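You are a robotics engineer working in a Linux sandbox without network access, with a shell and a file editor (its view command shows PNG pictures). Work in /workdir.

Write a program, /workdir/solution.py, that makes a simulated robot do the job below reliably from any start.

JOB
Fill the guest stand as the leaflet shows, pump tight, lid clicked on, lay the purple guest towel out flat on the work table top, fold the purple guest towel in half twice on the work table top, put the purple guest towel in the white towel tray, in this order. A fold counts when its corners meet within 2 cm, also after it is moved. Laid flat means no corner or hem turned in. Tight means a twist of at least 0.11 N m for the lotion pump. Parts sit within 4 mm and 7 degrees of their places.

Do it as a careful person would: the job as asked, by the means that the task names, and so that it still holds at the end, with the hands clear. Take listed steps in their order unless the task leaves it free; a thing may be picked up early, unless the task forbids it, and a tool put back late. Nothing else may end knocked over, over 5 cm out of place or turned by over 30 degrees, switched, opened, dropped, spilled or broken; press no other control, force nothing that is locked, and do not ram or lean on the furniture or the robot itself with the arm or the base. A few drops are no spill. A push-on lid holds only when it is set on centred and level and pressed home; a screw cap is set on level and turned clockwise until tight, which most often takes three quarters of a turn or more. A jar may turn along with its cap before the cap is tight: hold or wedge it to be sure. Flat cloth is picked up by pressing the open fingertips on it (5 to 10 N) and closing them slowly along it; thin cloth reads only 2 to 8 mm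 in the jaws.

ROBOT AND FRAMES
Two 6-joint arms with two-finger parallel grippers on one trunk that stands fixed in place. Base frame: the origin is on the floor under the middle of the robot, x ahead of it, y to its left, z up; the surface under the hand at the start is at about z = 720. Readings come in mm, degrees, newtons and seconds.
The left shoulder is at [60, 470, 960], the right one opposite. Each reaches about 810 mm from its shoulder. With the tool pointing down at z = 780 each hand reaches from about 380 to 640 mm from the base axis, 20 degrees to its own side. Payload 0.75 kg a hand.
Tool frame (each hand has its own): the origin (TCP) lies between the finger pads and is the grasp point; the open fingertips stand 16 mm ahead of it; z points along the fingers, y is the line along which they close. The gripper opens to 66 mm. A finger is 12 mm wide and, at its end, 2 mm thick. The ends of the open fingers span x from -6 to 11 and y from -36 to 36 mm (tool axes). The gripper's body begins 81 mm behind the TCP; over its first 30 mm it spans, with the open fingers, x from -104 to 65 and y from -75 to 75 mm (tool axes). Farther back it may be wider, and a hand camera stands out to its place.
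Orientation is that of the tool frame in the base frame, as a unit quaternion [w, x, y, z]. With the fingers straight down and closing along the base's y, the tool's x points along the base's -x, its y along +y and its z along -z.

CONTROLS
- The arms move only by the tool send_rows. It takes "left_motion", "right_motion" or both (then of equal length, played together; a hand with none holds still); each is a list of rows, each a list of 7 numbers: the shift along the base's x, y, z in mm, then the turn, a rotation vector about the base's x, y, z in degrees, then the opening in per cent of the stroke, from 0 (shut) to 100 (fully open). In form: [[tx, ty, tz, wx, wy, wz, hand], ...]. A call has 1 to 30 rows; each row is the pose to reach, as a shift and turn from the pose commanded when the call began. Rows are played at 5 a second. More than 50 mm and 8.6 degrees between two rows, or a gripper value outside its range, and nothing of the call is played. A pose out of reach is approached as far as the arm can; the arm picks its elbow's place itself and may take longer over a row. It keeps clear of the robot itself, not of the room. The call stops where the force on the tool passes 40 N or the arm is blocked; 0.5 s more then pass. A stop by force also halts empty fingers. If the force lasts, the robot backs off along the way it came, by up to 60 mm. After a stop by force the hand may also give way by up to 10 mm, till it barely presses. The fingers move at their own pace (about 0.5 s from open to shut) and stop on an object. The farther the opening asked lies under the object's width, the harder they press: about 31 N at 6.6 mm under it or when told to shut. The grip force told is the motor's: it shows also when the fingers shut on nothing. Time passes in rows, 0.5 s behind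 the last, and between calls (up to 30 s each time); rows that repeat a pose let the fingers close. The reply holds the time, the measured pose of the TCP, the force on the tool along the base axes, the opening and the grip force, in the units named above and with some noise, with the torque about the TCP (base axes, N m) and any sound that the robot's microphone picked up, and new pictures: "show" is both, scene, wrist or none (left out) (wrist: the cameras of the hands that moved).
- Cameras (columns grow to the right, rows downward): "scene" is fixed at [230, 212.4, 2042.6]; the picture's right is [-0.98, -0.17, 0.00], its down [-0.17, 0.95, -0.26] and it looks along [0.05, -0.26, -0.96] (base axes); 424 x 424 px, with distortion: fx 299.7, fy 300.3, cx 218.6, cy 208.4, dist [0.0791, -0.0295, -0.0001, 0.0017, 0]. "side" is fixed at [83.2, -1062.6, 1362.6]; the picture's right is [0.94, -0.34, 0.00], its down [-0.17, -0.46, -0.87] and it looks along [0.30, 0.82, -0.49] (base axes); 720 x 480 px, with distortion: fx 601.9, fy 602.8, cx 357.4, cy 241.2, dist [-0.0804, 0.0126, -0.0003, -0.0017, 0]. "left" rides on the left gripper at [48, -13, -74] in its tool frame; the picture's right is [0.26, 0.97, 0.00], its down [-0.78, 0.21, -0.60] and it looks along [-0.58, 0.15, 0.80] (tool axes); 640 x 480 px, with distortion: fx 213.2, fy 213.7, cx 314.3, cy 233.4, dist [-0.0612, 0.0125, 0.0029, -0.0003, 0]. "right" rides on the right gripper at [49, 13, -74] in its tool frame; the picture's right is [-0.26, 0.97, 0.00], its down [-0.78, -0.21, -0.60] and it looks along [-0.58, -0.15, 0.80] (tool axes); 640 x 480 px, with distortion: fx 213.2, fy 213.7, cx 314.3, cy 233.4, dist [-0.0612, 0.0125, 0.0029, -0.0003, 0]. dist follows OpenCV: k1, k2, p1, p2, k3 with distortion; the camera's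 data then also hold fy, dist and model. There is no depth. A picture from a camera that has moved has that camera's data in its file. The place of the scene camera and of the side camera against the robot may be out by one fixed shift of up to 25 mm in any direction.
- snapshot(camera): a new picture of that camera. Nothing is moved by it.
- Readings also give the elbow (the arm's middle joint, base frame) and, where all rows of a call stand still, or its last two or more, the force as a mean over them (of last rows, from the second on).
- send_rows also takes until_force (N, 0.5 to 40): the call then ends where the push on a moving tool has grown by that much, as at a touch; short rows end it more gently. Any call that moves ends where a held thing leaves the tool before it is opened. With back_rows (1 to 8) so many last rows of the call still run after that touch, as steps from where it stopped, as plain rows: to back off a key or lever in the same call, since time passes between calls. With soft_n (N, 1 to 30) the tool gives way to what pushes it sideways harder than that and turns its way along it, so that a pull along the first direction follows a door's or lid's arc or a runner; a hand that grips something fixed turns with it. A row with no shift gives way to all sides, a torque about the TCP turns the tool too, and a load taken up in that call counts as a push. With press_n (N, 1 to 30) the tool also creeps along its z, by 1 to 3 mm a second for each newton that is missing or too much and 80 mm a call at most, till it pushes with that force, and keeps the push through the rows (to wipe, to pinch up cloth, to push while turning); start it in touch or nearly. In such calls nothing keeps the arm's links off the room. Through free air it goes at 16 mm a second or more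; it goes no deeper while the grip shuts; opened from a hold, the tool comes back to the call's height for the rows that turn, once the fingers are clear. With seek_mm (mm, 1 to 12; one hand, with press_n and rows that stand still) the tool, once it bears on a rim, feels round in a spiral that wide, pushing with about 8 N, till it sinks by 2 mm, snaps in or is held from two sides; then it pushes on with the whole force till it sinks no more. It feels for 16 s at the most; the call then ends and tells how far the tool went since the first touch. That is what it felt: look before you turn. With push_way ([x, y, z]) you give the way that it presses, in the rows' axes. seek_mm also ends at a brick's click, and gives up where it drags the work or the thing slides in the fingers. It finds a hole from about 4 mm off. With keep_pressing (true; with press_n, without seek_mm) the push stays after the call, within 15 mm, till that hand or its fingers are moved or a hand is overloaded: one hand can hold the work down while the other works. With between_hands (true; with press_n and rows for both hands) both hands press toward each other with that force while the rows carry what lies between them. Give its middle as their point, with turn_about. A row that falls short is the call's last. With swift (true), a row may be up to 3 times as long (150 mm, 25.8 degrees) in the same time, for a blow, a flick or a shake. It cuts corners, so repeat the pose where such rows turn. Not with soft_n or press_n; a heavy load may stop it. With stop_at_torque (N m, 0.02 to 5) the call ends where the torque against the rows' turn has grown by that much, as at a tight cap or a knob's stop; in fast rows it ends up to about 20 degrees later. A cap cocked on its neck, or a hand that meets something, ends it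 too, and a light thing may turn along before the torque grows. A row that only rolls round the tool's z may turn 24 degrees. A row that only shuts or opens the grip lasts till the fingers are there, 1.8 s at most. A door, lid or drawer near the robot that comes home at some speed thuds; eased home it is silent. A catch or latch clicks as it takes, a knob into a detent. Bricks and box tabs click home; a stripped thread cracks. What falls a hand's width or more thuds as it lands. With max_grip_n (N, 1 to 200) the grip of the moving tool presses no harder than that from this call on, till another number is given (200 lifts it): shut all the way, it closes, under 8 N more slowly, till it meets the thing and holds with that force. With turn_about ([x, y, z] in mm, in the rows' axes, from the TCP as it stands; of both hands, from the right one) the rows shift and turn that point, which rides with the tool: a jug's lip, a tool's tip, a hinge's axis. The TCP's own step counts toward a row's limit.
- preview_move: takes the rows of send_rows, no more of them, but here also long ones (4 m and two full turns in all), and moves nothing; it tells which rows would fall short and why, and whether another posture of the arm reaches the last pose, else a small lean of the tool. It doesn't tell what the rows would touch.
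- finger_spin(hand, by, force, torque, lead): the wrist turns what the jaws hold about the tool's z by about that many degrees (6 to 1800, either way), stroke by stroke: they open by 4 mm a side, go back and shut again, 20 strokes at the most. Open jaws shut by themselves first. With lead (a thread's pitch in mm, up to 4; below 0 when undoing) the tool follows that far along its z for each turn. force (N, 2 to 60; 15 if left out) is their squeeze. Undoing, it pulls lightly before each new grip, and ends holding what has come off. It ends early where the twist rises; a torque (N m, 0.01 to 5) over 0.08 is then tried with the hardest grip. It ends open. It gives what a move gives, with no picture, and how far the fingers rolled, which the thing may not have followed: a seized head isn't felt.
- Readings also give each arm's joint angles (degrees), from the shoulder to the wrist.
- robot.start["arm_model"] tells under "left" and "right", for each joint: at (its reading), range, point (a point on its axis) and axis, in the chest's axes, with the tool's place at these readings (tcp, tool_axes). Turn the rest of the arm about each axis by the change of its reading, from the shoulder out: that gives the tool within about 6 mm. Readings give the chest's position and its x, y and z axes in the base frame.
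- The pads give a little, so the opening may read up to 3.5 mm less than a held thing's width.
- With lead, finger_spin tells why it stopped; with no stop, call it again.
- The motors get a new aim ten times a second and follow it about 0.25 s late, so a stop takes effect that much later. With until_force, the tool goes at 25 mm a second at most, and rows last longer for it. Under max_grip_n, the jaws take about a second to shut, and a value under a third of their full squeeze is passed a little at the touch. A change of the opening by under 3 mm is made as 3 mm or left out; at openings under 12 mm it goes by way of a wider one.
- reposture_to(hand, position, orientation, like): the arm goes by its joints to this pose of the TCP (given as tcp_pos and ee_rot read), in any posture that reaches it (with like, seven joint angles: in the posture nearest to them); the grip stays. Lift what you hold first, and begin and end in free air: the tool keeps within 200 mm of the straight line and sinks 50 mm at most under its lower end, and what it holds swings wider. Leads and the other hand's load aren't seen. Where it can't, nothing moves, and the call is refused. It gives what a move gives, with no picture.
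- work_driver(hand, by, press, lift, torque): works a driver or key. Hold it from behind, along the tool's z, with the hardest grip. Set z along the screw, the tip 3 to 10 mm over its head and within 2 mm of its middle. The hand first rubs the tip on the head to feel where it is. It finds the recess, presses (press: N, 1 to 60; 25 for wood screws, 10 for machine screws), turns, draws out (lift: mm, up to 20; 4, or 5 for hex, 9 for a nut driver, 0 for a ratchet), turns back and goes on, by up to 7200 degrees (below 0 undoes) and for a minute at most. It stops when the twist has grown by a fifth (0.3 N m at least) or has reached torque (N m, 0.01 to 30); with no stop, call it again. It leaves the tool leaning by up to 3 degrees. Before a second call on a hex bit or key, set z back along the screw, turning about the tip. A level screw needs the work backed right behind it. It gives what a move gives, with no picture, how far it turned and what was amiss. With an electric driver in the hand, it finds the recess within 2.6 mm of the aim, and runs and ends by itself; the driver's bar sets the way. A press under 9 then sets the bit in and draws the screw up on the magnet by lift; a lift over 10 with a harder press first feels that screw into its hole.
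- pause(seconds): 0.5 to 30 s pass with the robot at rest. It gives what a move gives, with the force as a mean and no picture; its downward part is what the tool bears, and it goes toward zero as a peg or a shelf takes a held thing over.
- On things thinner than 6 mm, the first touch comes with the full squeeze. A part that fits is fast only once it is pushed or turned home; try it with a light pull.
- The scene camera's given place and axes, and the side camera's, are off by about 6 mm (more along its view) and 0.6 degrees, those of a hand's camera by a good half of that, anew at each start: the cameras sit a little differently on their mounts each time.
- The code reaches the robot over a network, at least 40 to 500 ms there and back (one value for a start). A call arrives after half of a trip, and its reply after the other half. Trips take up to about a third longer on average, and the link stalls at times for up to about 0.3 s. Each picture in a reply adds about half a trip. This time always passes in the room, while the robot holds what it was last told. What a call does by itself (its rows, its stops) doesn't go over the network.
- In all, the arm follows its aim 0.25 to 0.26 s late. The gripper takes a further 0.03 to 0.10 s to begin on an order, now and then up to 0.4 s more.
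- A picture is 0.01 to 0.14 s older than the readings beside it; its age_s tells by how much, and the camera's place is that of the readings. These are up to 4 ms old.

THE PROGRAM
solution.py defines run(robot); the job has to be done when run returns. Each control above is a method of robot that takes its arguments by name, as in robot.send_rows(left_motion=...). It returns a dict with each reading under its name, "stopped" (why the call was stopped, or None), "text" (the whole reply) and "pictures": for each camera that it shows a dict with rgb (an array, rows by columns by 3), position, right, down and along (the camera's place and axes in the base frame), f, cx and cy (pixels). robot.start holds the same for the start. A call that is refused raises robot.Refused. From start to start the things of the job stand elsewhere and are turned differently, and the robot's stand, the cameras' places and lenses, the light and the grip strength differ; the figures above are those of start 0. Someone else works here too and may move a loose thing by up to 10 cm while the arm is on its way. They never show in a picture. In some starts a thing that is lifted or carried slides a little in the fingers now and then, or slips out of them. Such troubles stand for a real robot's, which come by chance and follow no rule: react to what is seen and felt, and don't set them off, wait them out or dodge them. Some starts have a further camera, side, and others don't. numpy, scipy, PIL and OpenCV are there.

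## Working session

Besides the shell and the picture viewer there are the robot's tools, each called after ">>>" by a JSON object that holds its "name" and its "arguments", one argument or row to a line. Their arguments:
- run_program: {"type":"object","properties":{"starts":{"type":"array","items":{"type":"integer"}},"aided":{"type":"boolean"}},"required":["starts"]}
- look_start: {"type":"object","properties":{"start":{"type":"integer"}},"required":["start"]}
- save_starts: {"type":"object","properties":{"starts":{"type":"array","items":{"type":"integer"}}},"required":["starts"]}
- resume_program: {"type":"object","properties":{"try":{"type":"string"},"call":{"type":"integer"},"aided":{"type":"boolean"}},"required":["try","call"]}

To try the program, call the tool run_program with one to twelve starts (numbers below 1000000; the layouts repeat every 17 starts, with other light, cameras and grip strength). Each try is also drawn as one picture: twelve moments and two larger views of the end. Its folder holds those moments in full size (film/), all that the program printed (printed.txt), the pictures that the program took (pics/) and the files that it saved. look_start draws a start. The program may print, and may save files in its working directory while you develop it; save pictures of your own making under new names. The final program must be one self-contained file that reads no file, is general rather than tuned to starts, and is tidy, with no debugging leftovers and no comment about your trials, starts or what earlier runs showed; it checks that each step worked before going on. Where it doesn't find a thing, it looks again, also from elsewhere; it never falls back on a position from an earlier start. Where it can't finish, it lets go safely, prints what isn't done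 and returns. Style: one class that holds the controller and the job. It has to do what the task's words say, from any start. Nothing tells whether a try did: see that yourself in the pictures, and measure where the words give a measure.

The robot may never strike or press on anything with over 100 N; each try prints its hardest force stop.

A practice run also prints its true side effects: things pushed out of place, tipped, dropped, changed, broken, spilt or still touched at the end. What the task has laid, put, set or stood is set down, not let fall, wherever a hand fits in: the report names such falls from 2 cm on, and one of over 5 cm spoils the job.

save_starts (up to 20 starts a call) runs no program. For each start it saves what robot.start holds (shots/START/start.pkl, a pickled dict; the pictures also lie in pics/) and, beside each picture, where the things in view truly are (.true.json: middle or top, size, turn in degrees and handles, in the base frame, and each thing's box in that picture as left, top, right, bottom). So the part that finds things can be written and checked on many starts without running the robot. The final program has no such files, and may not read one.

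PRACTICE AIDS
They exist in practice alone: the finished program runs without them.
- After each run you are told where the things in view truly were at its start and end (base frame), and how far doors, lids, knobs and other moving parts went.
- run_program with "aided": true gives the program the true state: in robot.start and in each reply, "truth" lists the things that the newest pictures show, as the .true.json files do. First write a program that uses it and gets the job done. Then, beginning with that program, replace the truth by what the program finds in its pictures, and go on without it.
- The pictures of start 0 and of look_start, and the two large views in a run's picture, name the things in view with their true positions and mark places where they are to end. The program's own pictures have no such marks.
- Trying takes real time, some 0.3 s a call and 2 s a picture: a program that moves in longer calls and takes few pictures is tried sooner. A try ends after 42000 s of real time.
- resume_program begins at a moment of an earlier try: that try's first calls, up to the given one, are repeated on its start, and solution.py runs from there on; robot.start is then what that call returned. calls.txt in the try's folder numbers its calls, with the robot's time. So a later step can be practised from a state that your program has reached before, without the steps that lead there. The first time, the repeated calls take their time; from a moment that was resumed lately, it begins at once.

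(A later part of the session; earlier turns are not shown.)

```bash
cd /workdir/dev && sed -n 330,480p job_towel.py; cat cloth.py
```

```text
        tips, span = [self.tips(hand)[:2] for hand in HANDS], self.span()
        left = unit(tips[0] - tips[1])
        out = np.array([left[1], -left[0]])
        askew = {hand: self.heading(hand) - angle_of(out) for hand in HANDS}
        middle = np.mean(tips, 0) - (SHORT - 28) * out
        middle += max(10.0, self.free_band()[0] + 12 + abs(left[0]) * LONG / 2 - middle[0]) * out
        self.lead(*both((SHORT - 28, 22)))
        tips = [self.tips(hand)[:2] for hand in HANDS]
        self.lead(*both((SHORT - 75, 58), (SHORT - 118, 80)), speed=60, show=True)
        corners, middle, out, left = see_near_edge()
        deep = np.clip(SHORT - 15 - (tips - corners) @ out, -8, 25)
        top = 98 - deep.clip(0)
        say('NOTE deep', deep)
        self.lead(*both((145, top), (125, top - 2), (78, 0.72 * top)), speed=60, show=True)
        corners, middle, out, left = see_near_edge()
        points, headings = both((22 + 0.7 * deep, 18))
        self.lead(points, headings, speed=60, show=True)
        peek(self, self.robot, 'down')
        self.hem = list(corners)
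        self.release({hand: points[hand][0] for hand in HANDS}, headings, -out, 32)

    def see_strip(self):
        """The middle of the towel's left end and which way that faces, if it lies folded once; else None."""
        outline = self.see_towel('right', self.towel_place() + [70, 0], TABLE + 9)[0]
        end, outward, size = box_of(outline, [0, 1])
        say('  strip', size, round(area_of(outline) / size.prod(), 2))
        if abs(size[0] - LONG - 5) > 22 or abs(size[1] - 2 * HALF_STRIP) > 14 or area_of(outline) < 0.85 * size.prod():
            return None
        return end, outward

    def see_near_corner(self, hand, point, out, aside):
        """Where the towel's near edge and its side meet, if the hand's camera shows them, else point; the corner itself may be curled."""
        seen = towel_outline([self.look(hand)])
        near = edge_of(*seen, point - 45 * aside, -out, 30)
        side = near and edge_of(*seen, near[0] + 45 * aside + 55 * out, aside, 30)
        if not side:
            say('NOTE near corner unseen', hand)
            return point
        return near[0] + (side[0] - near[0]) @ aside * (aside - near[1] @ aside / (near[1] @ out) * out)

    def end_grasp(self, end, outward, bite):
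        """A grasp with one finger beyond the strip's end, as near to its middle as there is room, and its opening."""
        for beyond, aside, room in ((10, 0, 5), (6, 0, 1), (6, 15, 1), (6, -15, 1), (5, 0, -4), (5, 30, -4), (5, -30, -4)):
            point = end + (beyond - bite) / 2 * outward + aside * np.array([-outward[1], outward[0]])
            grasp = self.cloth_grasp('left', point, angle_of(outward) - 90, 1, bite + beyond, room=room)
            if grasp is not None:
                return grasp, bite + beyond
        raise Trouble("there is no room for a finger at the towel's end")

    def take_end(self, end, outward):
        """Pinch up both layers at the strip's end; gives the way along the strip and how the grasp lies off its middle."""
        for bite, force in ((BITE, 9), (BITE, 12), (BITE + 5, 14)):
            end, outward = self.see_edge(end, outward, TABLE + 6)
            grasp, opening = self.end_grasp(end, outward, bite)
            if self.pinch('left', grasp, opening, force, 20) > 5:
                aside = apply(grasp, TIP)[:2] - end
                return -outward, aside - aside @ outward * outward
            self.move('left', lifted(grasp, 10), speed=40)
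            self.grip({'left': 40}, 6)
            self.move('left', lifted(grasp, 60))
        raise Trouble('the folded towel could not be taken by its end')

    def fold_across(self, end, outward):
        """Bring the strip's left end onto its right end; gives the middle of the new fold and which way that faces.

        The strip is first drawn within easy reach."""
        def along(*stops):
            return {'left': [np.r_[end + aside - back * way, height] for back, height in stops]}, {'left': angle_of(way) + 90}

        self.stand_by('right')
        way, aside = self.take_end(end, outward)
        say('NOTE aside', aside.round(), self.gap('left'))
        end = self.tips('left')[:2] - aside + (LONG - BITE) * way
        drag = max(0.0, min(-110, self.free_band(SHORT / 2)[2] - FOLDED - 35) - end[1])
        end = end - drag * way
        self.lead(*along((LONG - BITE - drag + 10, 60), (LONG - BITE - 5, 65), (245, 114), (175, 122)), show=True)
        aside = aside + [SKEW, 0]
        end, way = self.see_end(end, way)
        say('NOTE h', round(self.tips('left')[2] - TABLE))
        points, heading = along((115, 88), (SPRING - 3, 26))
        self.lead(points, heading, speed=60, show=True)
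        say('NOTE short', round((self.see_end(end, way)[0] - self.tips('left')[:2]) @ way - SPRING)); peek(self, self.robot, 'down')
        self.release({'left': points['left'][-1]}, heading, way, 42, ((19, 20), (45, 28)))
        self.call('pause', seconds=2)
        end, way = self.see_end(end, way, TABLE + 12)
        fold, outward = self.see_edge(end - FOLDED * way, -way, TABLE + 14)
        say('  folded', (end - fold) @ way); peek(self, self.robot, 'FOLDED')
        if abs((end - fold) @ way - FOLDED) > 14:
            raise Trouble('the second fold came out crooked')
        return fold, outward

    def see_end(self, end, way, level=TABLE + 6):
        """The middle of the strip's right end and which way it faces, as the left hand sees it from where it is."""
        seen = towel_outline([self.look('left')], level)
        edge = edge_of(*seen, end, way, 45)
        if not edge:
            raise Trouble("the towel's end was not seen")
        return middle_of(*seen, *edge), edge[1]

    def fold_towel(self):
        """Lay the towel out and fold it twice; a strip from an earlier attempt is kept if it is still in shape."""
        strip = self.hem and self.see_strip()
        if not strip:
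            self.fold_lengthwise(self.flatten())
            strip = self.see_strip()
        if not strip:
            raise Trouble('the first fold came out crooked')
        self.fold = self.fold_across(*strip)

    def draw_into_tray(self, fold, outward):
        """Take the towel by its fold and draw it over the rim into the tray; hanging, its layers would part."""
        def along(*stops):
            return {'left': [np.r_[tray[:2, 3] + ahead * way, height] for ahead, height in stops
                             if ahead > min(60, (fold - tray[:2, 3]) @ way)]}

        point = np.r_[fold - 10 * outward, TABLE + 5]
        point[2] += 3 if self.over('white tray', point, -28) else 30 * self.over('white tray', point, 25)
        if self.pinch('left', self.aloft('left', point, angle_of(outward) - 90), 46, 0, 35) < 5.5:
            raise Trouble('the folded towel could not be taken')
        self.look('left')
        tray = self.board('white tray')
        way = max((sign * tray[:2, k] for sign in (1, -1) for k in (0, 1)), key=lambda way: way @ (tray[:2, 3] - fold + 200 * outward))
        self.move('left', lifted(self.pose('left'), TABLE + 65 - self.tips('left')[2]))
        self.lead(along((-125, 70), (-30, 70), (50, 60), (74, 45), (64, 25)), {'left': angle_of(way) - 90}, speed=60, show=True)
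        self.move('left', lifted(self.pose('left'), TABLE + 12 - self.tips('left')[2]), speed=20, touch=True)
        self.grip({'left': 46}, 10)
        self.move('left', lifted(self.pose('left'), 110), show=True)
        peek(self, self.robot, 'TRAY')

    def stow_towel(self):
        """Put the folded towel into the tray, and see that all of it lies there and is still folded."""
        fold, outward = self.fold
        for _ in range(4):
            try:
                self.draw_into_tray(fold, outward)
            except Trouble as trouble:
                print(trouble)
                self.put_down()
            outward = turn([0, 0, self.heading('left')])[:2, 1]
            outline = self.see_towel('left', self.tips('left')[:2] - FOLDED / 2 * outward, TABLE + 16)[0]
            fold, outward, size = box_of(outline, outward)
            say('NOTE stowed', size, np.abs(apply(inverse(self.board('white tray')), np.c_[outline, 0 * outline[:, 0]])).max(0))
            if self.over('white tray', np.c_[outline, np.full(len(outline), TABLE)], -1).all():
                if np.abs(size - [FOLDED, 2 * HALF_STRIP]).max() > 22:
                    raise Trouble("the towel's layers have shifted")
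                return
            fold, outward = self.see_edge(fold, outward, TABLE + 16)
        raise Trouble('the towel would not go into the tray')


# ---------------------------------------------------------------- the towel

LONG, SHORT = 355.0, 275.0
HALF_STRIP = 72.0                                         # half its width when folded once
FOLDED = 174.0                                            # its length when folded twice
THIN = 0.8                                                # the least that cloth reads in the jaws
INSET = 11.0                                              # a corner is held this far along its hem
BITE, SPRING = 44.0, 44.0                                 # how much of the strip's end is pinched up, and springs out when let go
STAGGER = 9.0                                             # the first fold's top layer is set off by this: it comes out of the second longer
SKEW = -6.0                                               # the second fold's flap is set off by this: it springs toward the first fold
FACING = {'left': -90.0, 'right': 90.0}                   # headings of the hands when they hold an edge between them
CELL = 2.0
GRID = np.stack(np.meshgrid(np.arange(130, 850, CELL), np.arange(-560, 560, CELL), indexing='ij'), -1)


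def purple(tint):
    """From 0 to 1: how much of each pixel is the towel's colour."""
    return np.clip(np.minimum((tint[..., 1] + tint[..., 0] - 0.1) / 0.6, (tint[..., 0] + 0.3) / 0.2), 0, 1)


def towel_outline(views, level=TABLE + 3):
    """The towel's outline from above, counterclockwise in steps of CELL, and which of its points border on what no view shows."""
    cloth, weight = np.zeros((2, *GRID.shape[:2]))
    for view in views:
        points = np.dstack([GRID, np.full(GRID.shape[:2], level)])
        pixels = project(view.pic, view.cam, points)
        steep = unit(view.cam[:3, 3] - points)[..., 2] ** 12 * (sample(1 - view.hidden, pixels, cv2.BORDER_CONSTANT) > 0)
        cloth, weight = cloth + steep * sample(purple(view.tint), pixels), weight + steep
    seen = weight > 0.6 ** 12
    mask = cv2.morphologyEx((seen & (cloth > weight / 2)).astype(np.uint8), cv2.MORPH_CLOSE, np.ones((3, 3), np.uint8))
    contours = cv2.findContours(mask, cv2.RETR_EXTERNAL, cv2.CHAIN_APPROX_NONE)[0]
    if not contours:
        return np.zeros((0, 2)), np.zeros(0, bool)
    columns, rows = max(contours, key=cv2.contourArea)[:, 0].T
    points, unsure = GRID[rows, columns], cv2.dilate(1 - seen.astype(np.uint8), np.ones((5, 5), np.uint8))[rows, columns]
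    points = sum(np.roll(points, k, 0) for k in (-1, 0, 1)) / 3
    along = np.r_[0, np.cumsum(np.linalg.norm(np.roll(points, -1, 0) - points, axis=1))]
    even = [np.interp(np.arange(0, along[-1], CELL), along[:-1], v, period=along[-1]) for v in (*points.T, unsure)]
    return np.stack(even[:2], 1), even[2] > 0


def cross(a, b):
    return a[..., 0] * b[..., 1] - a[..., 1] * b[..., 0]


def area_of(outline):
    return cross(outline, np.roll(outline, -1, 0)).sum() / 2


def corners_of(outline, unsure):
    """The outline's corners, each with its place, its two edges' directions, its angle and how cleanly it is cut."""
    def ahead(steps):
        return np.roll(outline, -steps, 0) - outline

    angles = np.degrees(np.arctan2(cross(ahead(9), ahead(-9)), (ahead(9) * ahead(-9)).sum(1))) % 360
    corners = []
    for k in np.flatnonzero((angles < 130) & (angles <= np.min([np.roll(angles, s) for s in range(-10, 11)], axis=0))):
        sides = [outline[(k + sign * np.arange(3, 19)) % len(outline)] for sign in (1, -1)]
        if unsure[(k + np.arange(-8, 9)) % len(outline)].any():
            continue
        edges = unit([side[-5:].mean(0) - side[:5].mean(0) for side in sides])
        rough = max(np.abs(cross(side - side.mean(0), edge)).max() for side, edge in zip(sides, edges))
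        angle = np.degrees(np.arctan2(cross(*edges), edges[0] @ edges[1])) % 360
        blunt, point = 0.0, outline[k]
        if 40 < angle < 140:
            meeting = sides[0].mean(0) + edges[0] * cross(sides[1].mean(0) - sides[0].mean(0), edges[1]) / cross(*edges)
            blunt = np.linalg.norm(meeting - point)
            point = meeting if blunt < 6 else point
        if angle < 135:
            corners.append(SimpleNamespace(point=point, edges=edges, inward=unit(edges.sum(0)), angle=angle,
                                           flaw=rough + blunt, index=k))
    return corners


def doubt_in(corner):
    """How little a corner of the outline looks like one of the towel's own."""
    return corner.flaw + max((corner.angle - 100) / 3, (80 - corner.angle) / 12, 0)


def on_outline(outline, a, b):
    """Whether a hem between two corners can lie all along the outline."""
    return min((b.index - a.index) % len(outline), (a.index - b.index) % len(outline)) * CELL < LONG + 30


def edge_of(outline, unsure, point, outward, half):
    """The outline's edge that faces outward, within half to either side of point: where it passes point, and which way it faces."""
    axes = np.array([outward, [-outward[1], outward[0]]])
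    out, along = ((outline - point) @ axes.T).T
    facing = unit(np.roll(outline, -3, 0) - np.roll(outline, 3, 0)) @ axes[1] > 0.85
    chosen = facing & ~unsure & (np.abs(along) < half) & (np.abs(out) < 110)
    if chosen.sum() * CELL < 0.7 * half:
        return None
    slope, level = theilslopes(out[chosen], along[chosen], method='joint')[:2]
    return point + level * axes[0], unit(axes[0] - slope * axes[1])


def middle_of(outline, unsure, point, outward):
    """The middle of the folded towel's end at point, measured from its far side, the first fold, or else from its near side."""
    far = np.array([outward[1], -outward[0]]) * np.sign(outward[1])
    for way, half in ((far, HALF_STRIP), (-far, SHORT / 4)):
        side = edge_of(outline, unsure, point - 50 * outward + half * way, way, 35)
        if side:
            return point + ((side[0] - point) @ way - half) * way
    return point


def rectangle_of(corners):
    """If there are four corners: the far ones by hand, and the lengths of the sides from the far one round; else None."""
    if len(corners) != 4:
        return None
    points = np.array([corner.point for corner in corners])
    k = np.argmax(points[:, 0] + np.roll(points[:, 0], -1))
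    return {'right': corners[k], 'left': corners[(k + 1) % 4]}, np.roll(np.linalg.norm(np.roll(points, -1, 0) - points, axis=1), -k)


def box_of(outline, toward):
    """The least rectangle round an outline: the middle of its side that faces most that way, which way it faces, and
    the rectangle's size along and across that."""
    middle, size, angle = cv2.minAreaRect(outline.astype(np.float32))
    k = max(range(4), key=lambda k: turn([0, 0, angle + 90 * k])[:2, 0] @ toward)
    outward, size = turn([0, 0, angle + 90 * k])[:2, 0], np.roll(size, k)
    return middle + size[0] / 2 * outward, outward, size
```

```bash
cd /workdir/dev && cat core.py arms.py; cat build.py; cat e22.py e6.py
```

```text
from itertools import combinations
from types import SimpleNamespace

import cv2
import numpy as np
from scipy.ndimage import gaussian_filter1d
from scipy.spatial.distance import cdist
from scipy.spatial.transform import Rotation
from scipy.stats import theilslopes


# ---------------------------------------------------------------- geometry

def unit(v):
    v = np.asarray(v, float)
    return v / np.maximum(np.linalg.norm(v, axis=-1, keepdims=True), 1e-9)


def turn(vector):
    """Rotation matrix of a rotation vector given in degrees."""
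    return cv2.Rodrigues(np.radians(np.asarray(vector, float)))[0]


def turn_of(matrix):
    """Rotation vector, in degrees, of a rotation matrix."""
    return np.degrees(Rotation.from_matrix(matrix).as_rotvec())


def frame(position=(0, 0, 0), axes=None):
    pose = np.eye(4)
    pose[:3, 3] = position
    if axes is not None:
        pose[:3, :3] = axes
    return pose


def inverse(pose):
    return frame(-pose[:3, :3].T @ pose[:3, 3], pose[:3, :3].T)


def apply(pose, points):
    return np.asarray(points, float) @ pose[:3, :3].T + pose[:3, 3]


def nudged(pose, change):
    """The pose shifted by change[:3] and turned about its own origin by change[3:]."""
    return frame(pose[:3, 3] + change[:3], turn(change[3:6]) @ pose[:3, :3])


def offset(pose, base):
    """The change for which nudged(base, change) is pose."""
    return np.r_[pose[:3, 3] - base[:3, 3], turn_of(pose[:3, :3] @ base[:3, :3].T)]


def wrap(angle, period=360.0):
    return (angle + period / 2) % period - period / 2


def angle_of(way):
    return np.degrees(np.arctan2(way[1], way[0]))


def ring(centre, radius, count=40):
    """A level circle as short chords, counterclockwise: an array of count x 2 x 3."""
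    a = np.linspace(0, 2 * np.pi, count, endpoint=False)[:, None] + [0, 0.01]
    return np.asarray(centre, float) + radius * np.stack([np.cos(a), np.sin(a), 0 * a], -1)


def stroke(start, end, count):
    """A straight line as short chords, like ring."""
    s = ((np.arange(count) + 0.5) / count)[:, None] + [0, 0.002]
    return np.asarray(start, float) + s[..., None] * (np.asarray(end, float) - start)


# ---------------------------------------------------------------- cameras

def camera_pose(pic):
    axes = np.stack([pic['right'], pic['down'], pic['along']], 1)
    return frame(pic['position'], Rotation.from_matrix(axes).as_matrix())


def project(pic, cam, points):
    q = (np.asarray(points, float) - cam[:3, 3]) @ cam[:3, :3]
    depth = np.maximum(q[..., 2], 1e-3)
    x, y = np.clip(q[..., 0] / depth, -4, 4), np.clip(q[..., 1] / depth, -4, 4)
    k1, k2, p1, p2, k3 = pic.get('dist', np.zeros(5))
    r2 = np.minimum(x * x + y * y, 4.0)
    g = 1 + r2 * (k1 + r2 * (k2 + r2 * k3))
    u = x * g + 2 * p1 * x * y + p2 * (r2 + 2 * x * x)
    v = y * g + p1 * (r2 + 2 * y * y) + 2 * p2 * x * y
    return np.stack([pic['cx'] + pic['f'] * u, pic['cy'] + pic.get('fy', pic['f']) * v], -1)


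def rays(pic, cam, pixels):
    lens = np.array([[pic['f'], 0, pic['cx']], [0, pic.get('fy', pic['f']), pic['cy']], [0, 0, 1.0]])
    flat = cv2.undistortPointsIter(np.asarray(pixels, float).reshape(-1, 1, 2), lens,
                                   np.asarray(pic.get('dist', np.zeros(5)), float), None, None,
                                   (cv2.TERM_CRITERIA_COUNT, 12, 0)).reshape(-1, 2)
    return np.c_[flat, np.ones(len(flat))] @ cam[:3, :3].T


def on_level(pic, cam, pixels, z):
    d = rays(pic, cam, pixels)
    return cam[:3, 3] + d * ((z - cam[2, 3]) / np.minimum(d[:, 2], -1e-3))[:, None]


def sample(image, pixels, border=cv2.BORDER_REPLICATE):
    grid = np.asarray(pixels, np.float32)
    flat = grid.reshape(-1, 2)
    padded = np.zeros((-(-len(flat) // 512) * 512, 2), np.float32)
    padded[:len(flat)] = flat
    out = cv2.remap(image, padded.reshape(-1, 512, 2), None, cv2.INTER_LINEAR, borderMode=border)
    return out.reshape((-1,) + image.shape[2:])[:len(flat)].reshape(grid.shape[:-1] + image.shape[2:])


def lab_image(rgb):
    return cv2.cvtColor(cv2.GaussianBlur(rgb.astype(np.float32) / 255, (0, 0), 0.6), cv2.COLOR_RGB2Lab)


# ---------------------------------------------------------------- fitting outlines to edges

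def normals_of(chords):
    """Unit normals of projected chords; they point out of a ring that is seen from above."""
    along = unit(chords[:, 1] - chords[:, 0])
    return np.c_[-along[:, 1], along[:, 0]]


def edges_near(lab, chords, contrast, reach):
    """The three best edges across each chord: offsets along the normal, strengths, steps in lightness.

    contrast is, per chord, the expected change of (L, a, b) along the normal; zero takes any change."""
    normal = normals_of(chords)
    steps = np.arange(-reach - 1.5, reach + 1.51, 0.5)
    line = chords[:, None, 0] + steps[None, :, None] * normal[:, None]
    side = normal[:, None, ::-1] * [1, -1]
    profile = sum(sample(lab, line + k * side) for k in (-1, 0, 1)) / 3
    slope = (profile[:, 2:] - profile[:, :-2])
    free = ~contrast.any(axis=1)
    score = np.where(free[:, None], np.linalg.norm(slope, axis=2), (slope * contrast[:, None]).sum(2))
    before, here, after = score[:, :-2], score[:, 1:-1], score[:, 2:]
    peaks = np.where((here >= before) & (here > after), here, 0)
    best = np.argsort(-peaks, axis=1)[:, :3]
    rows = np.arange(len(chords))[:, None]
    fine = 0.5 * (before - after)[rows, best] / np.minimum((before - 2 * here + after)[rows, best], -1e-6)
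    return steps[2:-2][best] + 0.5 * np.clip(fine, -1, 1), peaks[rows, best], slope[:, 1:-1, 0][rows, best]


def fit_edges(lab, outline, usable, start, spread, reaches, weak=1.2):
    """Adjust the numbers x until the chords outline(x), in pixels, lie on the picture's edges.

    usable(x, chords) gives which chords can be seen and their contrasts; spread is how far x is
    expected to lie from start (deviations or a covariance). Returns x, its covariance, and per
    chord whether it was seen and how far from an edge it ended."""
    x = start = np.asarray(start, float)
    spread = np.asarray(spread, float)
    prior = np.zeros((len(x) + 1,) * 2)
    prior[:-1, :-1] = np.diag(spread ** -2.0) if spread.ndim == 1 else np.linalg.inv(spread)
    prior[-1, -1] = 0.25 ** -2
    bloom, h, w = 0.0, lab.shape[0], lab.shape[1]
    for reach in reaches:
        chords = outline(x)
        seen, contrast = usable(x, chords)
        seen = seen & (np.abs(chords[:, 0] - [w / 2, h / 2]) < [w / 2 - 4, h / 2 - 4]).all(1)
        miss = np.full(len(chords), np.inf)
        if seen.sum() < 5:
            return x, np.linalg.inv(prior)[:-1, :-1], seen, miss
        chords = chords[seen]
        normal = normals_of(chords)
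        found, strength, step = edges_near(lab, chords, contrast[seen], reach)
        worth = np.clip((strength - weak) / (3 * weak), 0, 1) * np.sqrt(strength.clip(0) / strength[:, :1].clip(1e-6))
        glare = -np.tanh(step / 6)
        slopes = np.stack([((outline(x + 0.05 * e)[seen, 0] - chords[:, 0]) * normal).sum(1) / 0.05
                           for e in np.eye(len(x))], 1)
        rows, change = np.arange(len(chords)), np.r_[np.zeros(len(x)), bloom]
        for scale in np.geomspace(max(reach * 0.5, 0.7), max(reach * 0.16, 0.45), 6):
            error = found - (slopes @ change[:-1])[:, None] - glare * change[-1]
            weights = worth / (1 + (error / scale) ** 2) ** 2
            pick = weights.argmax(1)
            weight = weights[rows, pick] / (1.6 * scale) ** 2
            jac = np.c_[slopes, glare[rows, pick]]
            info = jac.T @ (jac * weight[:, None]) + prior
            change = np.linalg.solve(info, jac.T @ (weight * found[rows, pick]) - prior @ np.r_[x - start, 0])
        x, bloom = x + change[:-1], change[-1]
        miss[seen] = np.where(worth[rows, pick] > 0, np.abs(error[rows, pick]), np.inf)
    return x, np.linalg.inv(info)[:-1, :-1], seen, miss


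# ---------------------------------------------------------------- the fingers as the hand's camera sees them

# Points of one finger as (tool x, distance out from its gripping face, tool z).
FINGER_EDGES = [((15.7, 17.5, -21.0), (8.9, 2.8, 13.0), 30), ((7.4, 0.1, 14.8), (0.1, 0, 14.5), 8),
                ((-1.8, 0.2, 12.4), (-21.4, 5.6, -41.1), 30)]
FINGER_HULLS = [
    [(8.5, 0, 14.8), (8.5, 2, 14.8), (-1, 0, 14.6), (-26.5, 7, -55), (-22, 9, -62), (19.6, 26, -41), (19, 6, -41)],
    [(x, y, z) for y in (6, 28) for x, z in ((19, -41), (25, -48), (27, -54), (25, -59), (19, -68), (-15, -68))]]


def on_finger(points, side, opening):
    return (np.asarray(points, float) + [0, opening / 2, 0]) * [1, side, 1]


def finger_edges(opening):
    return np.concatenate([stroke(*on_finger([a, b][::-side], side, opening), count)
                           for side in (-1, 1) for a, b, count in FINGER_EDGES])


def finger_mask(pic, mount, opening, margin=4):
    """Where the fingers hide the room, for a camera at mount in the tool frame."""
    mask = np.zeros(pic['rgb'].shape[:2], np.uint8)
    blend = np.linspace(0, 1, 7)[:, None, None, None]
    for side in (-1, 1):
        for hull in FINGER_HULLS:
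            corners = on_finger(hull, side, opening)
            pixels = project(pic, mount, blend * corners[:, None] + (1 - blend) * corners[None]).reshape(-1, 2)
            cv2.fillConvexPoly(mask, cv2.convexHull(np.round(pixels).astype(np.int32)), 1)
    return cv2.dilate(mask, np.ones((2 * margin + 1,) * 2, np.uint8))


# ---------------------------------------------------------------- the arms

HANDS = ('left', 'right')
SIDE, OTHER = {'left': 1, 'right': -1}, {'left': 'right', 'right': 'left'}
TABLE = 720.0
STROKE = 66.0
TIP = np.array([3.7, 0.0, 14.7])                          # middle of the fingertips in the tool frame
PAD = np.array([2.0, 0.0, 14.7])                          # where a round thing's axis passes between them
WRIST, LINK = np.array([0, 0, -200.0]), 303.0             # the wrist's joint in the tool frame; length of upper arm and forearm
PEDESTAL = (180.0, 833.0)                                 # front and top of the robot's own stand
HEADINGS = sorted(range(-120, 121, 10), key=abs)          # the ways that a hand may face, the best first
JOINTS = [0, 1, 3, 4, 5, 6]
LEAST = np.array([-360, -360, 24, -360, 8, -360])         # the elbow and the wrist are never to be straight

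# A moving joint trails its command by: an offset, sag per load, friction, and friction per load (degrees).
TRAIL = np.array([[0, 0, 0.2, 0], [0, 1.35, 0.3, 0.5], [0, 0.7, 0.43, 0], [0, 0, 0.1, 0], [0, 0, 0.2, 0], [0, 0, 0.18, 0]])
TRAIL_SPREAD = np.array([[0.3, 0, 0.07, 0], [0.7, 0.3, 0.15, 0.2], [0.5, 0.4, 0.1, 0.1], [0.3, 0, 0.05, 0],
                         [0.4, 0, 0.07, 0], [0.3, 0, 0.07, 0]])


def arm_of(start, hand):
    model = start['arm_model'][hand]
    chest = frame(start['chest position'], np.array(start['chest axes']).T)
    tool = frame(model['tcp'], Rotation.from_matrix(np.array(model['tool_axes']).T).as_matrix())
    return {'axes': unit(np.array(model['axis'])[JOINTS]) @ chest[:3, :3].T,
            'points': apply(chest, np.array(model['point'])[JOINTS]), 'tool': chest @ tool,
            'at': np.array(model['at'])[JOINTS], 'range': np.maximum(np.array(model['range'])[JOINTS], LEAST[:, None])}


def arm_pose(arm, q):
    """The tool's pose at the joint angles q, and its change per degree of each joint."""
    pose, axes, points = np.eye(4), [], []
    for axis, point, angle in zip(arm['axes'], arm['points'], q - arm['at']):
        axes.append(pose[:3, :3] @ axis)
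        points.append(apply(pose, point))
        spin = turn(axis * angle)
        pose = pose @ frame(point - spin @ point, spin)
    pose = pose @ arm['tool']
    return pose, np.r_[np.radians(np.cross(axes, pose[:3, 3] - np.array(points))).T, np.transpose(axes)]


def trail_terms(arm, q, way):
    """Per joint, what the numbers of TRAIL are multiplied with at q, when it moves this way (-1 to 1)."""
    pose, slopes = arm_pose(arm, q)
    load = (slopes[2] + np.radians(np.cross(slopes[3:].T, -100 * pose[:3, 2]))[:, 2]) / np.radians(400)
    return np.c_[np.ones(6), load, way, way * np.abs(load)]


def arm_joints(arm, goal, q, rounds=12):
    """Joint angles near q that bring the tool to goal, and the room they leave to their limits."""
    scale = np.array([1, 1, 1, 4, 4, 4.0])
    for _ in range(rounds):
        pose, slopes = arm_pose(arm, q)
        error, slopes = offset(goal, pose) * scale, slopes * scale[:, None]
        if np.abs(error).max() < 0.02:
            return q, np.min([q - arm['range'][:, 0], arm['range'][:, 1] - q])
        step = np.linalg.solve(slopes.T @ slopes + 0.01 * np.eye(6), slopes.T @ error)
        q = q + step * min(1.0, 30 / np.abs(step).max())
    return q, -np.abs(error).max()


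def within_range(arm, q):
    """The joint angles q kept off their limits; where the elbow would be too straight, the wrist is drawn in toward the shoulder."""
    return np.clip(q + max(0.0, LEAST[2] - q[2]) * np.array([0, -0.5, 1, 0, -0.5, 0]), *(arm['range'] + [0.5, -1]).T)


def forearm(arm, pose):
    """Points along the forearm's axis, with the tool at pose."""
    wrist, shoulder = apply(pose, WRIST), arm['points'][1]
    half = (wrist - shoulder) / 2
    up = unit(np.cross(half, np.cross([0, 0, 1], half)))
    return np.linspace(wrist, shoulder + half + up * np.sqrt(max(0.0, LINK ** 2 - half @ half)), 12)


def arm_points(hand, arm, pose):
    """Points all round a hand at pose and its forearm, with room to spare."""
    shares = np.array(np.meshgrid(*[(0, 0.5, 1)] * 3)).reshape(3, -1).T
    boxes = [low - 12 + shares * (high - low + 24) for low, high in hand_boxes(hand, 30)[:10]]
    return np.concatenate([apply(pose, np.concatenate(boxes))] + [forearm(arm, pose) + 55 * way for way in np.r_[np.eye(3), -np.eye(3)]])


def tool_axes(heading=0.0, lean=0.0, sideways=0.0):
    """Fingers down with the camera looking toward heading, then leant that way and to the left of it."""
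    return turn([0, 0, heading]) @ turn([0, -lean, 0]) @ turn([sideways, 0, 0]) @ np.diag([-1.0, 1, -1])


def heading_of(pose):
    return np.degrees(np.arctan2(-pose[0, 1], pose[1, 1]))


def tool_at(point, axes, held=TIP):
    """The tool pose that brings held, a point in the tool frame, to point."""
    return frame(np.asarray(point, float) - axes @ held, axes)


def lifted(pose, height):
    return frame(pose[:3, 3] + [0, 0, height], pose[:3, :3])


def along_path(poses, knots, times):
    """Poses at the given times on the polyline through poses, which are passed at the times knots."""
    out = []
    for t in times:
        k = min(np.searchsorted(knots, t, 'right') - 1, len(poses) - 2)
        out.append(nudged(poses[k], offset(poses[k + 1], poses[k]) * (t - knots[k]) / (knots[k + 1] - knots[k])))
    return out
import sys,os,pickle,base64
parts=['core.py','arms.py','shapes.py','things.py','cloth.py','job_base.py','job_stand.py','job_towel.py','job_main.py']
os.chdir('/workdir/dev')
src=''.join(open(p).read() for p in parts if os.path.exists(p))
open('lib.py','w').write(src)
if len(sys.argv)>1:
    saved='SAVED = None\n'
    if len(sys.argv)>2:
        run,n=sys.argv[2].split(':'); saved='SAVED = %r\n'%base64.b64encode(pickle.load(open(f'../runs/{run}/marks.pkl','rb'))[int(n)])
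    tail='' if sys.argv[1]=='final' else open('hooks.py').read()+saved+open(sys.argv[1]).read()
    open('../solution.py','w').write(src+tail)
class Cap(Exception): pass
def body(J, L):
    call, cap = J.call, [1300]
    def capped(*a, **k):
        if J.reply['time'] > cap[0]: raise Cap()
        return call(*a, **k)
    J.call = capped; find = J.find_towel_tray; began = []
    def towel(): cap[0] = J.reply['time'] + 1100; began.append(1); return find()
    J.find_towel_tray = towel
    global mark
    old = mark
    def mark(J, L):
        kept = {k: J.__dict__.pop(k) for k in ('call', 'find_towel_tray')}; n = old(J, L); J.__dict__.update(kept); return n
    try: J.work()
    except Cap: say('NOTE capped'); print('CAPPED')
    except Exception as e: print('CRASH', repr(e)); say(traceback.format_exc())
    if not began:
        cap[0] = 1e9; J.load = None; J.grip({'right': STROKE}); J.move('right', lifted(J.pose('right'), 80))
        J.attempt(towel); J.attempt(J.fold_towel); J.stow_towel()
def run(robot): dev(robot, body)
def body(J, L):
    if not SAVED: calib(J)
    else: J.adrift = set(); pass
    J.attempt(J.fold_towel); J.stow_towel()
def run(robot): dev(robot, body)
```

```bash
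cd /workdir/dev && sed -n 1,370p job_stand.py
```

```text
    # ------------------------------------------------------------ where the things are

    def where(self, name):
        """The middle of a thing's foot."""
        board, point = self.stands[name]
        return apply(self.board(board), point)

    def note(self, name, point):
        board = 'stand' if self.over('stand', point) else 'blue tray'
        self.stands[name] = board, apply(inverse(self.board(board)), point)

    def over(self, board, points, margin=0.0):
        return (np.abs(apply(inverse(self.board(board)), points)[..., :2]) < np.add(BOARDS[board][:2], margin)).all(-1)

    def ground(self, points):
        """The height of what a thing would stand on at these points."""
        return TABLE + np.where(self.over('stand', points), STAND_TOP, np.where(self.over('blue tray', points), TRAY_FLOOR, 0))

    def cylinders(self, skip=()):
        """All that stands about, as upright cylinders (x, y, radius, foot, top)."""
        out = []
        for name in self.stands:
            if name not in skip and name != self.load:
                x, y, z = self.where(name)
                solids = FIXTURES.get(name) or THINGS[name].solids
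                out += [(x, y, radius, z + foot, z + top) for radius, foot, top in solids]
        return out

    def load_mask(self, view):
        """Where the thing in the hand hides the room."""
        mask = np.zeros_like(view.hidden)
        if self.load in THINGS and view.hand == 'right':
            for radius, foot, top in THINGS[self.load].solids:
                points = apply(self.in_hand, surface_of([(0, 0, radius + 1.5, foot, top)]))
                pixels = project(view.pic, self.mount['right'], points)
                cv2.fillConvexPoly(mask, cv2.convexHull(np.round(pixels).astype(np.int32)), 1)
        return mask

    def check(self, name, view, foot=None):
        """Fit a standing thing near foot, or near where it was; gives its foot and how well it fits."""
        foot = self.where(name) if foot is None else foot
        others = self.cylinders([name])
        pose, _, share = fit_round(THINGS[name], view, frame(foot), [4, 4, 0.6, 0.2, 0.2, 0.1], others, hidden=view.covered)
        return pose[:3, 3], share * (tint_share(THINGS[name], view, pose, others) > 0.25)

    def search(self, name, view, middle, span):
        """Search a view for a standing thing within span of middle; tells whether it was found."""
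        steps = np.arange(-span, span, 3.0)
        feet = np.stack(np.meshgrid(middle[0] + steps, middle[1] + steps, TABLE), -1).reshape(-1, 3)
        feet[:, 2] = self.ground(feet) + PUMP_FOOT * (name == 'pump')
        for x, y, radius, _, _ in self.cylinders([name, 'holder']):
            feet = feet[np.hypot(feet[:, 0] - x, feet[:, 1] - y) > radius + THINGS[name].solids[0][0] - 6]
        if name == 'pump':
            feet = feet[self.over('blue tray', feet, -10)]
        fits = [(score, *self.check(name, view, foot)) for score, foot in round_guesses(THINGS[name], view, feet, 5)]
        _, foot, share = max(fits, key=lambda fit: fit[2] + 0.5 * fit[0], default=(0, None, 0))
        if share > 0.45:
            self.note(name, foot)
        return share > 0.45

    def look_down(self, hand, point, height=270.0, heading=0.0):
        """Take a view from over point, or from as near to there as the arm reaches."""
        out = turn([0, 0, self.bearing(hand, point)])
        for lean, outward, back in ((-10, 0, 0), (0, 0, 30), (0, 10, 70), (0, 25, 130), (0, 35, 200)):
            axes = turn(-outward * out[:, 1]) @ tool_axes(heading, lean)
            goal = tool_at(np.r_[point[:2], TABLE + height] - back * out[:, 0], axes, self.mount[hand][:3, 3])
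            goal[0, 3] = max(goal[0, 3], PEDESTAL[0] + 70)
            if self.room_in_joints(hand, goal) > 4:
                break
        self.travel(hand, goal, STROKE, show=True)
        return self.look(hand)

    def views_of(self, hand, point, first=270):
        """Views of a place, from one side after another."""
        for x, y, height, heading in ((0, 0, first, 0), (-20, -40, 290, 30), (-20, 50, 290, -30), (50, 0, 340, 0), (0, 0, 230, 60)):
            yield self.look_down(hand, np.add(point[:2], [x, y]), height, heading)

    def locate_board(self, hand, name, point):
        self.known.discard(name)
        if not any(self.find_board(view, name) for view in self.views_of(hand, point)):
            raise Trouble(f'the {name} was not found')

    def locate(self, name, point, span=130, height=270):
        """Find a standing thing anew; gives the view that showed it."""
        self.stands.pop(name, None)
        for view in self.views_of('right', point, height):
            if self.search(name, view, point, span):
                return view
        raise Trouble(f'the {name} was not found')

    def survey(self):
        """Find the tray, the stand and all that is to go onto it."""
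        view = self.look('right')
        for name, ahead in (('blue tray', 0), ('stand', 150)):
            if not self.find_board(view, name):
                self.locate_board('right', name, self.pose('right')[:2, 3] + [ahead, 0])
        self.note('socket', apply(self.board('stand'), SOCKET * [1, 1, 0]))
        for board, names in (('stand', ['lid']), ('blue tray', ['mug', 'flask', 'soap', 'dish', 'pot', 'pump'])):
            view = self.look_down('right', self.board(board)[:3, 3])
            for name in [name for name in names if not self.search(name, view, self.board(board)[:3, 3], 130)]:
                self.locate(name, self.board(board)[:3, 3], 220)
        self.note('holder', self.where('pump') - [0, 0, PUMP_FOOT])

    # ------------------------------------------------------------ keeping clear

    def joints_at(self, hand, goal):
        """Like joints_for, but in the arm's usual posture whatever its present one."""
        bearing, side = self.bearing(hand, apply(goal, WRIST)), -SIDE[hand]
        return self.joints_for(hand, goal, np.array([side * bearing, 25, 80, 0, 70, side * wrap(bearing - heading_of(goal))]))

    def room_in_joints(self, hand, goal):
        """How far, in degrees, the joints stay from their limits with the tool at goal; negative if out of reach."""
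        return self.joints_at(hand, goal)[1]

    def obstacles(self, skip=()):
        points = [[(PEDESTAL[0] - back, y, z) for y in range(-650, 650, 20)
                   for back, z in ((0, PEDESTAL[1]), (0, PEDESTAL[1] - 25), (25, PEDESTAL[1]), (50, PEDESTAL[1]))]]
        if self.cylinders(skip):
            points.append(surface_of(self.cylinders(skip)))
        return np.concatenate(points + [self.top_of(board) for board in ('stand', 'white tray') if board in self.known])

    def top_of(self, board, step=20.0):
        """Points all over a board, at the height of its top or rim."""
        a, b, z = BOARDS[board]
        x, y = np.meshgrid(*[np.linspace(-half, half, int(2 + 2 * half / step)) for half in (a, b)])
        return apply(self.board(board), np.c_[x.ravel(), y.ravel(), np.full(x.size, z)])

    def room(self, hand, pose, opening, points, with_load=False):
        """The least distance of the hand, and of its load if asked, from the points."""
        points = points[np.linalg.norm(points - pose[:3, 3], axis=1) < 240]
        if not len(points):
            return 100.0
        room = room_between(hand_boxes(hand, opening), pose, points)
        if with_load and hand == 'right' and self.load:
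            local = apply(inverse(pose @ self.in_hand), points)
            radius, length = BULK[self.load]
            beyond = np.c_[np.hypot(local[:, 0], local[:, 1]) - radius, -local[:, 2], local[:, 2] - length]
            room = min(room, np.linalg.norm(beyond.clip(0), axis=1).min())
        return room

    def other_arm(self, hand):
        return arm_points(OTHER[hand], self.arm[OTHER[hand]], self.pose(OTHER[hand]))

    def travel(self, hand, goal, opening=None, **options):
        """Go up, across and down to goal, no higher than is needed to clear everything."""
        start, points = self.pose(hand), np.r_[self.obstacles(), self.other_arm(hand)]
        size, lowest, ways = max(self.gap(hand), opening or 0), min(start[2, 3], goal[2, 3]), []
        for height in np.arange(lowest, max(lowest + 1, 1060), 8.0):
            way = self.way_round(hand, *[lifted(pose, max(0, height - pose[2, 3])) for pose in (start, goal)])
            ways.append((min(min(self.room(hand, pose, size, points, True), pose[2, 3] - lowest + 12) for pose in way), way))
            if ways[-1][0] > 9:
                break
        stopped = self.move(hand, max(ways, key=lambda way: round(way[0]))[1] + [goal], opening, **options)
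        if stopped:
            self.move(hand, lifted(self.pose(hand), 30), until_force=20)
            raise Trouble(f'the {hand} arm was stopped: {stopped}')

    def way_round(self, hand, start, goal):
        """Poses from start, about where the hand is, to goal, along which the joints turn evenly and so stay in range."""
        first, last = (within_range(self.arm[hand], q) for q, _ in (self.joints_for(hand, start), self.joints_at(hand, goal)))
        return [self.pose(hand, q) for q in np.linspace(first, last, int(2 + np.abs((last - first) / [2, 2, 3, 6, 4, 9]).max()))]

    def roomiest(self, poses, opening, skip, rise=60.0):
        """Of (cost, pose) pairs for the right hand, the reachable pose with most room, at and above it."""
        points = self.obstacles(skip)
        rooms = [min(self.room('right', lifted(pose, up), opening, points) for up in (0, 15, 30)) for _, pose in poses]
        order = np.argsort([cost - min(room, 14) for room, (cost, _) in zip(rooms, poses)])
        for least, margin in ((min(4, max(rooms) - 2), 9), (0, 3)):
            for k in order:
                if rooms[k] > max(0, least) and all(self.room_in_joints('right', lifted(poses[k][1], up)) > margin for up in (-5, rise)):
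                    return poses[k][1]
        raise Trouble('there is no room for the hand')

    # ------------------------------------------------------------ picking up and setting down

    def lean_for(self, point):
        """How far the tool has to lean outward to reach point with ease, and to keep off the standing brush."""
        tall = self.obstacles()
        tall = tall[(tall[:, 2] > TABLE + 120) & (tall[:, 0] > PEDESTAL[0])]
        for lean in (0, 8, 16, 24):
            poses = [tool_at(point, tool_axes(heading, lean), PAD) for heading in range(10, 51, 10)]
            if self.room_in_joints('right', poses[0]) > 7 and max(self.room('right', pose, 40, tall) for pose in poses) > 13:
                return lean
        return 30

    def pick(self, name, goal, headings=HEADINGS):
        """Take a standing thing between the fingers and lift it a little, held so that it can be set down at goal."""
        thing = THINGS[name]
        (width, height), top = thing.grip, max(solid[2] for solid in thing.solids)
        opening = min(STROKE, max(width + 16, 36))
        for _ in range(5):
            foot = self.where(name)
            lean = max(self.lean_for(point + [0, 0, height]) for point in (foot, goal))
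            grasp = self.roomiest([(abs(heading - headings[0]) / 30, tool_at(foot + [0, 0, height], tool_axes(heading, lean), PAD))
                                   for heading in headings], opening, [name] + ['holder'] * (name == 'pump'))
            self.travel('right', lifted(grasp, top - height + 30), opening, show=True)
            for rise in (top - height + 8, 0):
                seen, share = self.check(name, self.look('right'))
                if share < 0.4 or np.linalg.norm(seen - foot) > 8:
                    break
                self.note(name, seen)
                grasp = tool_at(np.r_[seen[:2], foot[2] + height], grasp[:3, :3], PAD)
                if rise:
                    self.move('right', lifted(grasp, rise), speed=60, show=True)
            else:
                self.settle('right', lifted(grasp, top - height + 8), 1.5)
                self.move('right', grasp, speed=40, until_force=12)
                if self.pose('right')[2, 3] < grasp[2, 3] + 4.5 and self.close_on(name, grasp):
                    return
                self.grip({'right': opening})
            self.move('right', lifted(self.pose('right'), top - height + 10))
            self.locate(name, foot)
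        raise Trouble(f'the {name} could not be picked up')

    def close_on(self, name, grasp):
        width = THINGS[name].grip[0]
        self.settle('right', grasp, 1.5, 2)
        self.grip({'right': max(0.0, width - 12)}, 5)
        if abs(self.gap('right') + 1.5 - width) > 4:
            return False
        self.in_hand = inverse(self.pose('right')) @ frame(self.where(name))
        self.in_hand[1, 3] *= 0.3
        self.load, self.taken_at, self.as_taken = name, self.pose('right'), self.in_hand
        return True

    def holds(self):
        return self.gap('right') > self.opening['right'] + 5

    def see_load(self, view):
        """Measure how the load lies in the fingers, also if it has slid or tipped; tells whether it was seen there."""
        thing, tool = THINGS[self.load], self.pose('right')
        if not self.holds():
            return False
        pose, pads = tool @ self.in_hand, apply(tool, PAD)
        lever = np.eye(6)
        lever[:3, 3:] = np.radians(np.cross(np.eye(3), pose[:3, 3] - pads)).T
        mix = lever @ np.kron(np.eye(2), tool[:3, :3]) * [1.5, 0.8, 1.5, 1.0, 2.0, 0.2]
        fits = [fit_round(thing, view, pose, mix @ mix.T * (0.05 if self.load == 'brush' else 1))]
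        for slides, tips in (((4, 8, 13, -4), (0,)), ((0, 5, 10), (-7, 7, -14, 14, -22, 22))):
            if max(fit[2] for fit in fits) < 0.62:
                fits += [fit_round(thing, view, nudged(pose, lever @ np.r_[0, 0, -slide, tip * tool[:3, 1]]), mix @ mix.T)
                         for slide in slides for tip in tips]
        pose, _, share = max(fits, key=lambda fit: fit[2] + 0.06 * (fit is fits[0]))
        say('    load', len(fits), round(share, 2), (inverse(tool) @ pose)[:3, 3], turn_of(pose[:3, :3])[:2])
        if share > 0.4 and self.load == 'pump':
            x, y, z = pose[:3, 3]
            tip, _, seen = fit_round(TUBE, view, pose, [1.5, 1.5, 0.1, 0.1, 0.1, 0.1], [(x, y, 13.3, z + 33, z + 47.5)], (5, 3, 2))
            say('    tip', round(seen, 2), tip[:3, 3] - pose[:3, 3])
            if seen > 0.6:
                swing = np.degrees(np.cross(tip[:3, 3] - pose[:3, 3], pose[:3, 2]) / 45)
                pose = frame(tip[:3, 3], turn(swing) @ pose[:3, :3])
        if share > 0.4:
            self.in_hand = inverse(tool) @ pose
        return share > 0.4

    def holding(self, foot, heading):
        """The tool pose in which the load stands upright with its foot at foot."""
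        axes = tool_axes(heading)
        up = axes @ self.in_hand[:3, 2]
        tilt = np.cross(up, [0, 0, 1])
        return tool_at(foot, turn(unit(tilt) * np.degrees(np.arccos(min(1.0, up[2])))) @ axes, self.in_hand[:3, 3])

    def load_foot(self):
        return (self.pose('right') @ self.in_hand)[:3, 3]

    def align(self, target, heading, within, under=None):
        """Bring the load's foot to target(), by sight; under is the thing that it is to go onto."""
        for _ in range(6):
            view = self.look('right')
            if not self.see_load(view):
                raise Trouble(f'the {self.load} slipped')
            if under:
                foot, share = self.check(under, view)
                say('    under', round(share, 2), foot - self.where(under))
                if share > 0.3 and np.linalg.norm(foot - self.where(under)) < 3:
                    self.note(under, np.r_[foot[:2], self.where(under)[2]])
            goal, miss = self.holding(target(), heading), self.load_foot() - target()
            if self.room('right', goal, self.gap('right'), self.obstacles([under])) < -2 or self.room_in_joints('right', goal) < 0:
                raise Trouble(f'the {self.load} has tipped in the fingers')
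            if np.hypot(*miss[:2]) < within and abs(miss[2]) < 2 and np.abs(offset(goal, self.pose('right'))[3:]).max() < 1:
                break
            if self.move('right', nudged(goal, np.r_[miss * 0.15, 0, 0, 0]), speed=40, show=True):
                raise Trouble(f'the {self.load} could not be brought over its place')
        say('  aligned', _, miss)

    def carry(self, target, rise, skip=(), headings=HEADINGS):
        """Carry the load until its foot hovers by rise over target; gives the hand's heading."""
        poses = [(abs(heading) / 30, self.holding(target, heading)) for heading in headings]
        best = self.roomiest(poses, min(STROKE, self.gap('right') + 14), skip, rise + 25)
        self.travel('right', lifted(best, rise), speed=100, show=True)
        return next(heading for heading, (_, pose) in zip(headings, poses) if pose is best)

    def lower(self, foot, heading):
        """Lower the load toward foot, with the soft arm as a spring; gives how far above it the load has stayed."""
        self.move('right', self.holding(foot, heading), speed=25, touch=True)
        return self.load_foot()[2] - foot[2]

    def hook(self, rim, heading, side):
        """Tip the load, lower its near side past a rim, draw it against that, which centres it, and level it.

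        side is 1 for a cap that goes over the rim and -1 for a foot that goes into it."""
        out, left = turn([0, 0, self.bearing('right', rim)])[:, :2].T

        def pose(shift, rise, force, tilt):
            foot = self.pressing('right', rim + side * shift * out + [0, 0, rise], force)
            return tool_at(foot, turn(-tilt * left) @ self.holding(foot, heading)[:3, :3], self.in_hand[:3, 3])

        self.move('right', [pose(-4, 7, 0, 8), pose(-4, -1, 1, 8)], speed=25, touch=True)
        self.move('right', pose(2.5, -2, 1.5, 8), speed=15, touch=True)
        self.move('right', pose(1.5, -5.5, 2.5, -1), speed=10, touch=True, show=True)
        self.see_load(self.look('right'))

    def insert(self, place, depth, heading, within=0.7, under=None, force=2.5, probe=1.5, straight=8):
        """Lower the load onto place(), which lies by depth under the rim that it has to pass.

        The camera tells distance poorly, so further tries lie by probe nearer and farther;
        after so many straight tries the load is hooked in."""
        for count, shift in enumerate((0, -1, 1, 0, -2, 2, -1, 1)[:straight + 4]):
            def seat(rise=0.0):
                return place() + (count < straight) * shift * probe * turn([0, 0, heading])[:, 0] + [0, 0, rise]

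            if count < straight:
                self.align(lambda: seat(depth + 4), heading, within, under)
                self.lower(seat(max(-2, depth - 8)), heading)
            else:
                self.align(lambda: seat(depth + 7), heading, 1.2)
                self.hook(seat(depth), heading, -1)
            say('  lowered', self.load_foot()[2] - seat(depth - 8)[2], self.load_foot() - seat(), self.reply['right_force'])
            if self.load_foot()[2] < seat(depth - 3.5)[2]:
                self.lower(self.pressing('right', seat(), force), heading)
                say('  seated', self.load_foot() - seat(), self.reply['right_force'])
                if self.load_foot()[2] < seat(min(5, depth / 2))[2]:
                    return
            self.move('right', lifted(self.pose('right'), seat(depth + 7)[2] - self.load_foot()[2]), speed=40, show=True)
        raise Trouble(f'the {self.load} would not go into its place')

    def let_go(self):
        """Open the fingers and draw the hand up clear of the load."""
        name, top = self.load, BULK[self.load][1]
        self.move('right', self.pose('right'))
        self.note(name, self.load_foot())
        self.load = None
        self.grip({'right': min(STROKE, self.gap('right') + 14)}, 4)
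        tips = apply(self.pose('right'), TIP)[2]
        self.move('right', lifted(self.pose('right'), self.where(name)[2] + top + 15 - tips), speed=70, show=True)

    # ------------------------------------------------------------ filling the stand

    def place_of(self, name):
        """Where the foot of a thing belongs."""
        well, height = PLACES[name]
        return apply(self.board('stand'), [*WELLS[well][:2], STAND_TOP - WELL_DEPTH + height])

    def seat(self, name):
        """Stand a thing in its well."""
        self.pick(name, self.place_of(name))
        heading = self.carry(self.place_of(name), WELL_DEPTH + 12)
        self.insert(lambda: self.place_of(name), WELL_DEPTH, heading, straight={'dish': 0, 'pot': 4}.get(name, 2))
        self.empty.discard(name)
        self.let_go()
        self.confirm(name)

    def confirm(self, name):
        """See that a thing which has just been let go stands in its place."""
        place = self.place_of(name)
        foot, share = self.check(name, self.look('right'), place)
        say('check', name, foot - place, round(share, 2), rel(self.robot, name))
        if share > 0.4 and np.linalg.norm(foot - place) < 2.5:
            return self.note(name, (foot + place) / 2)
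```

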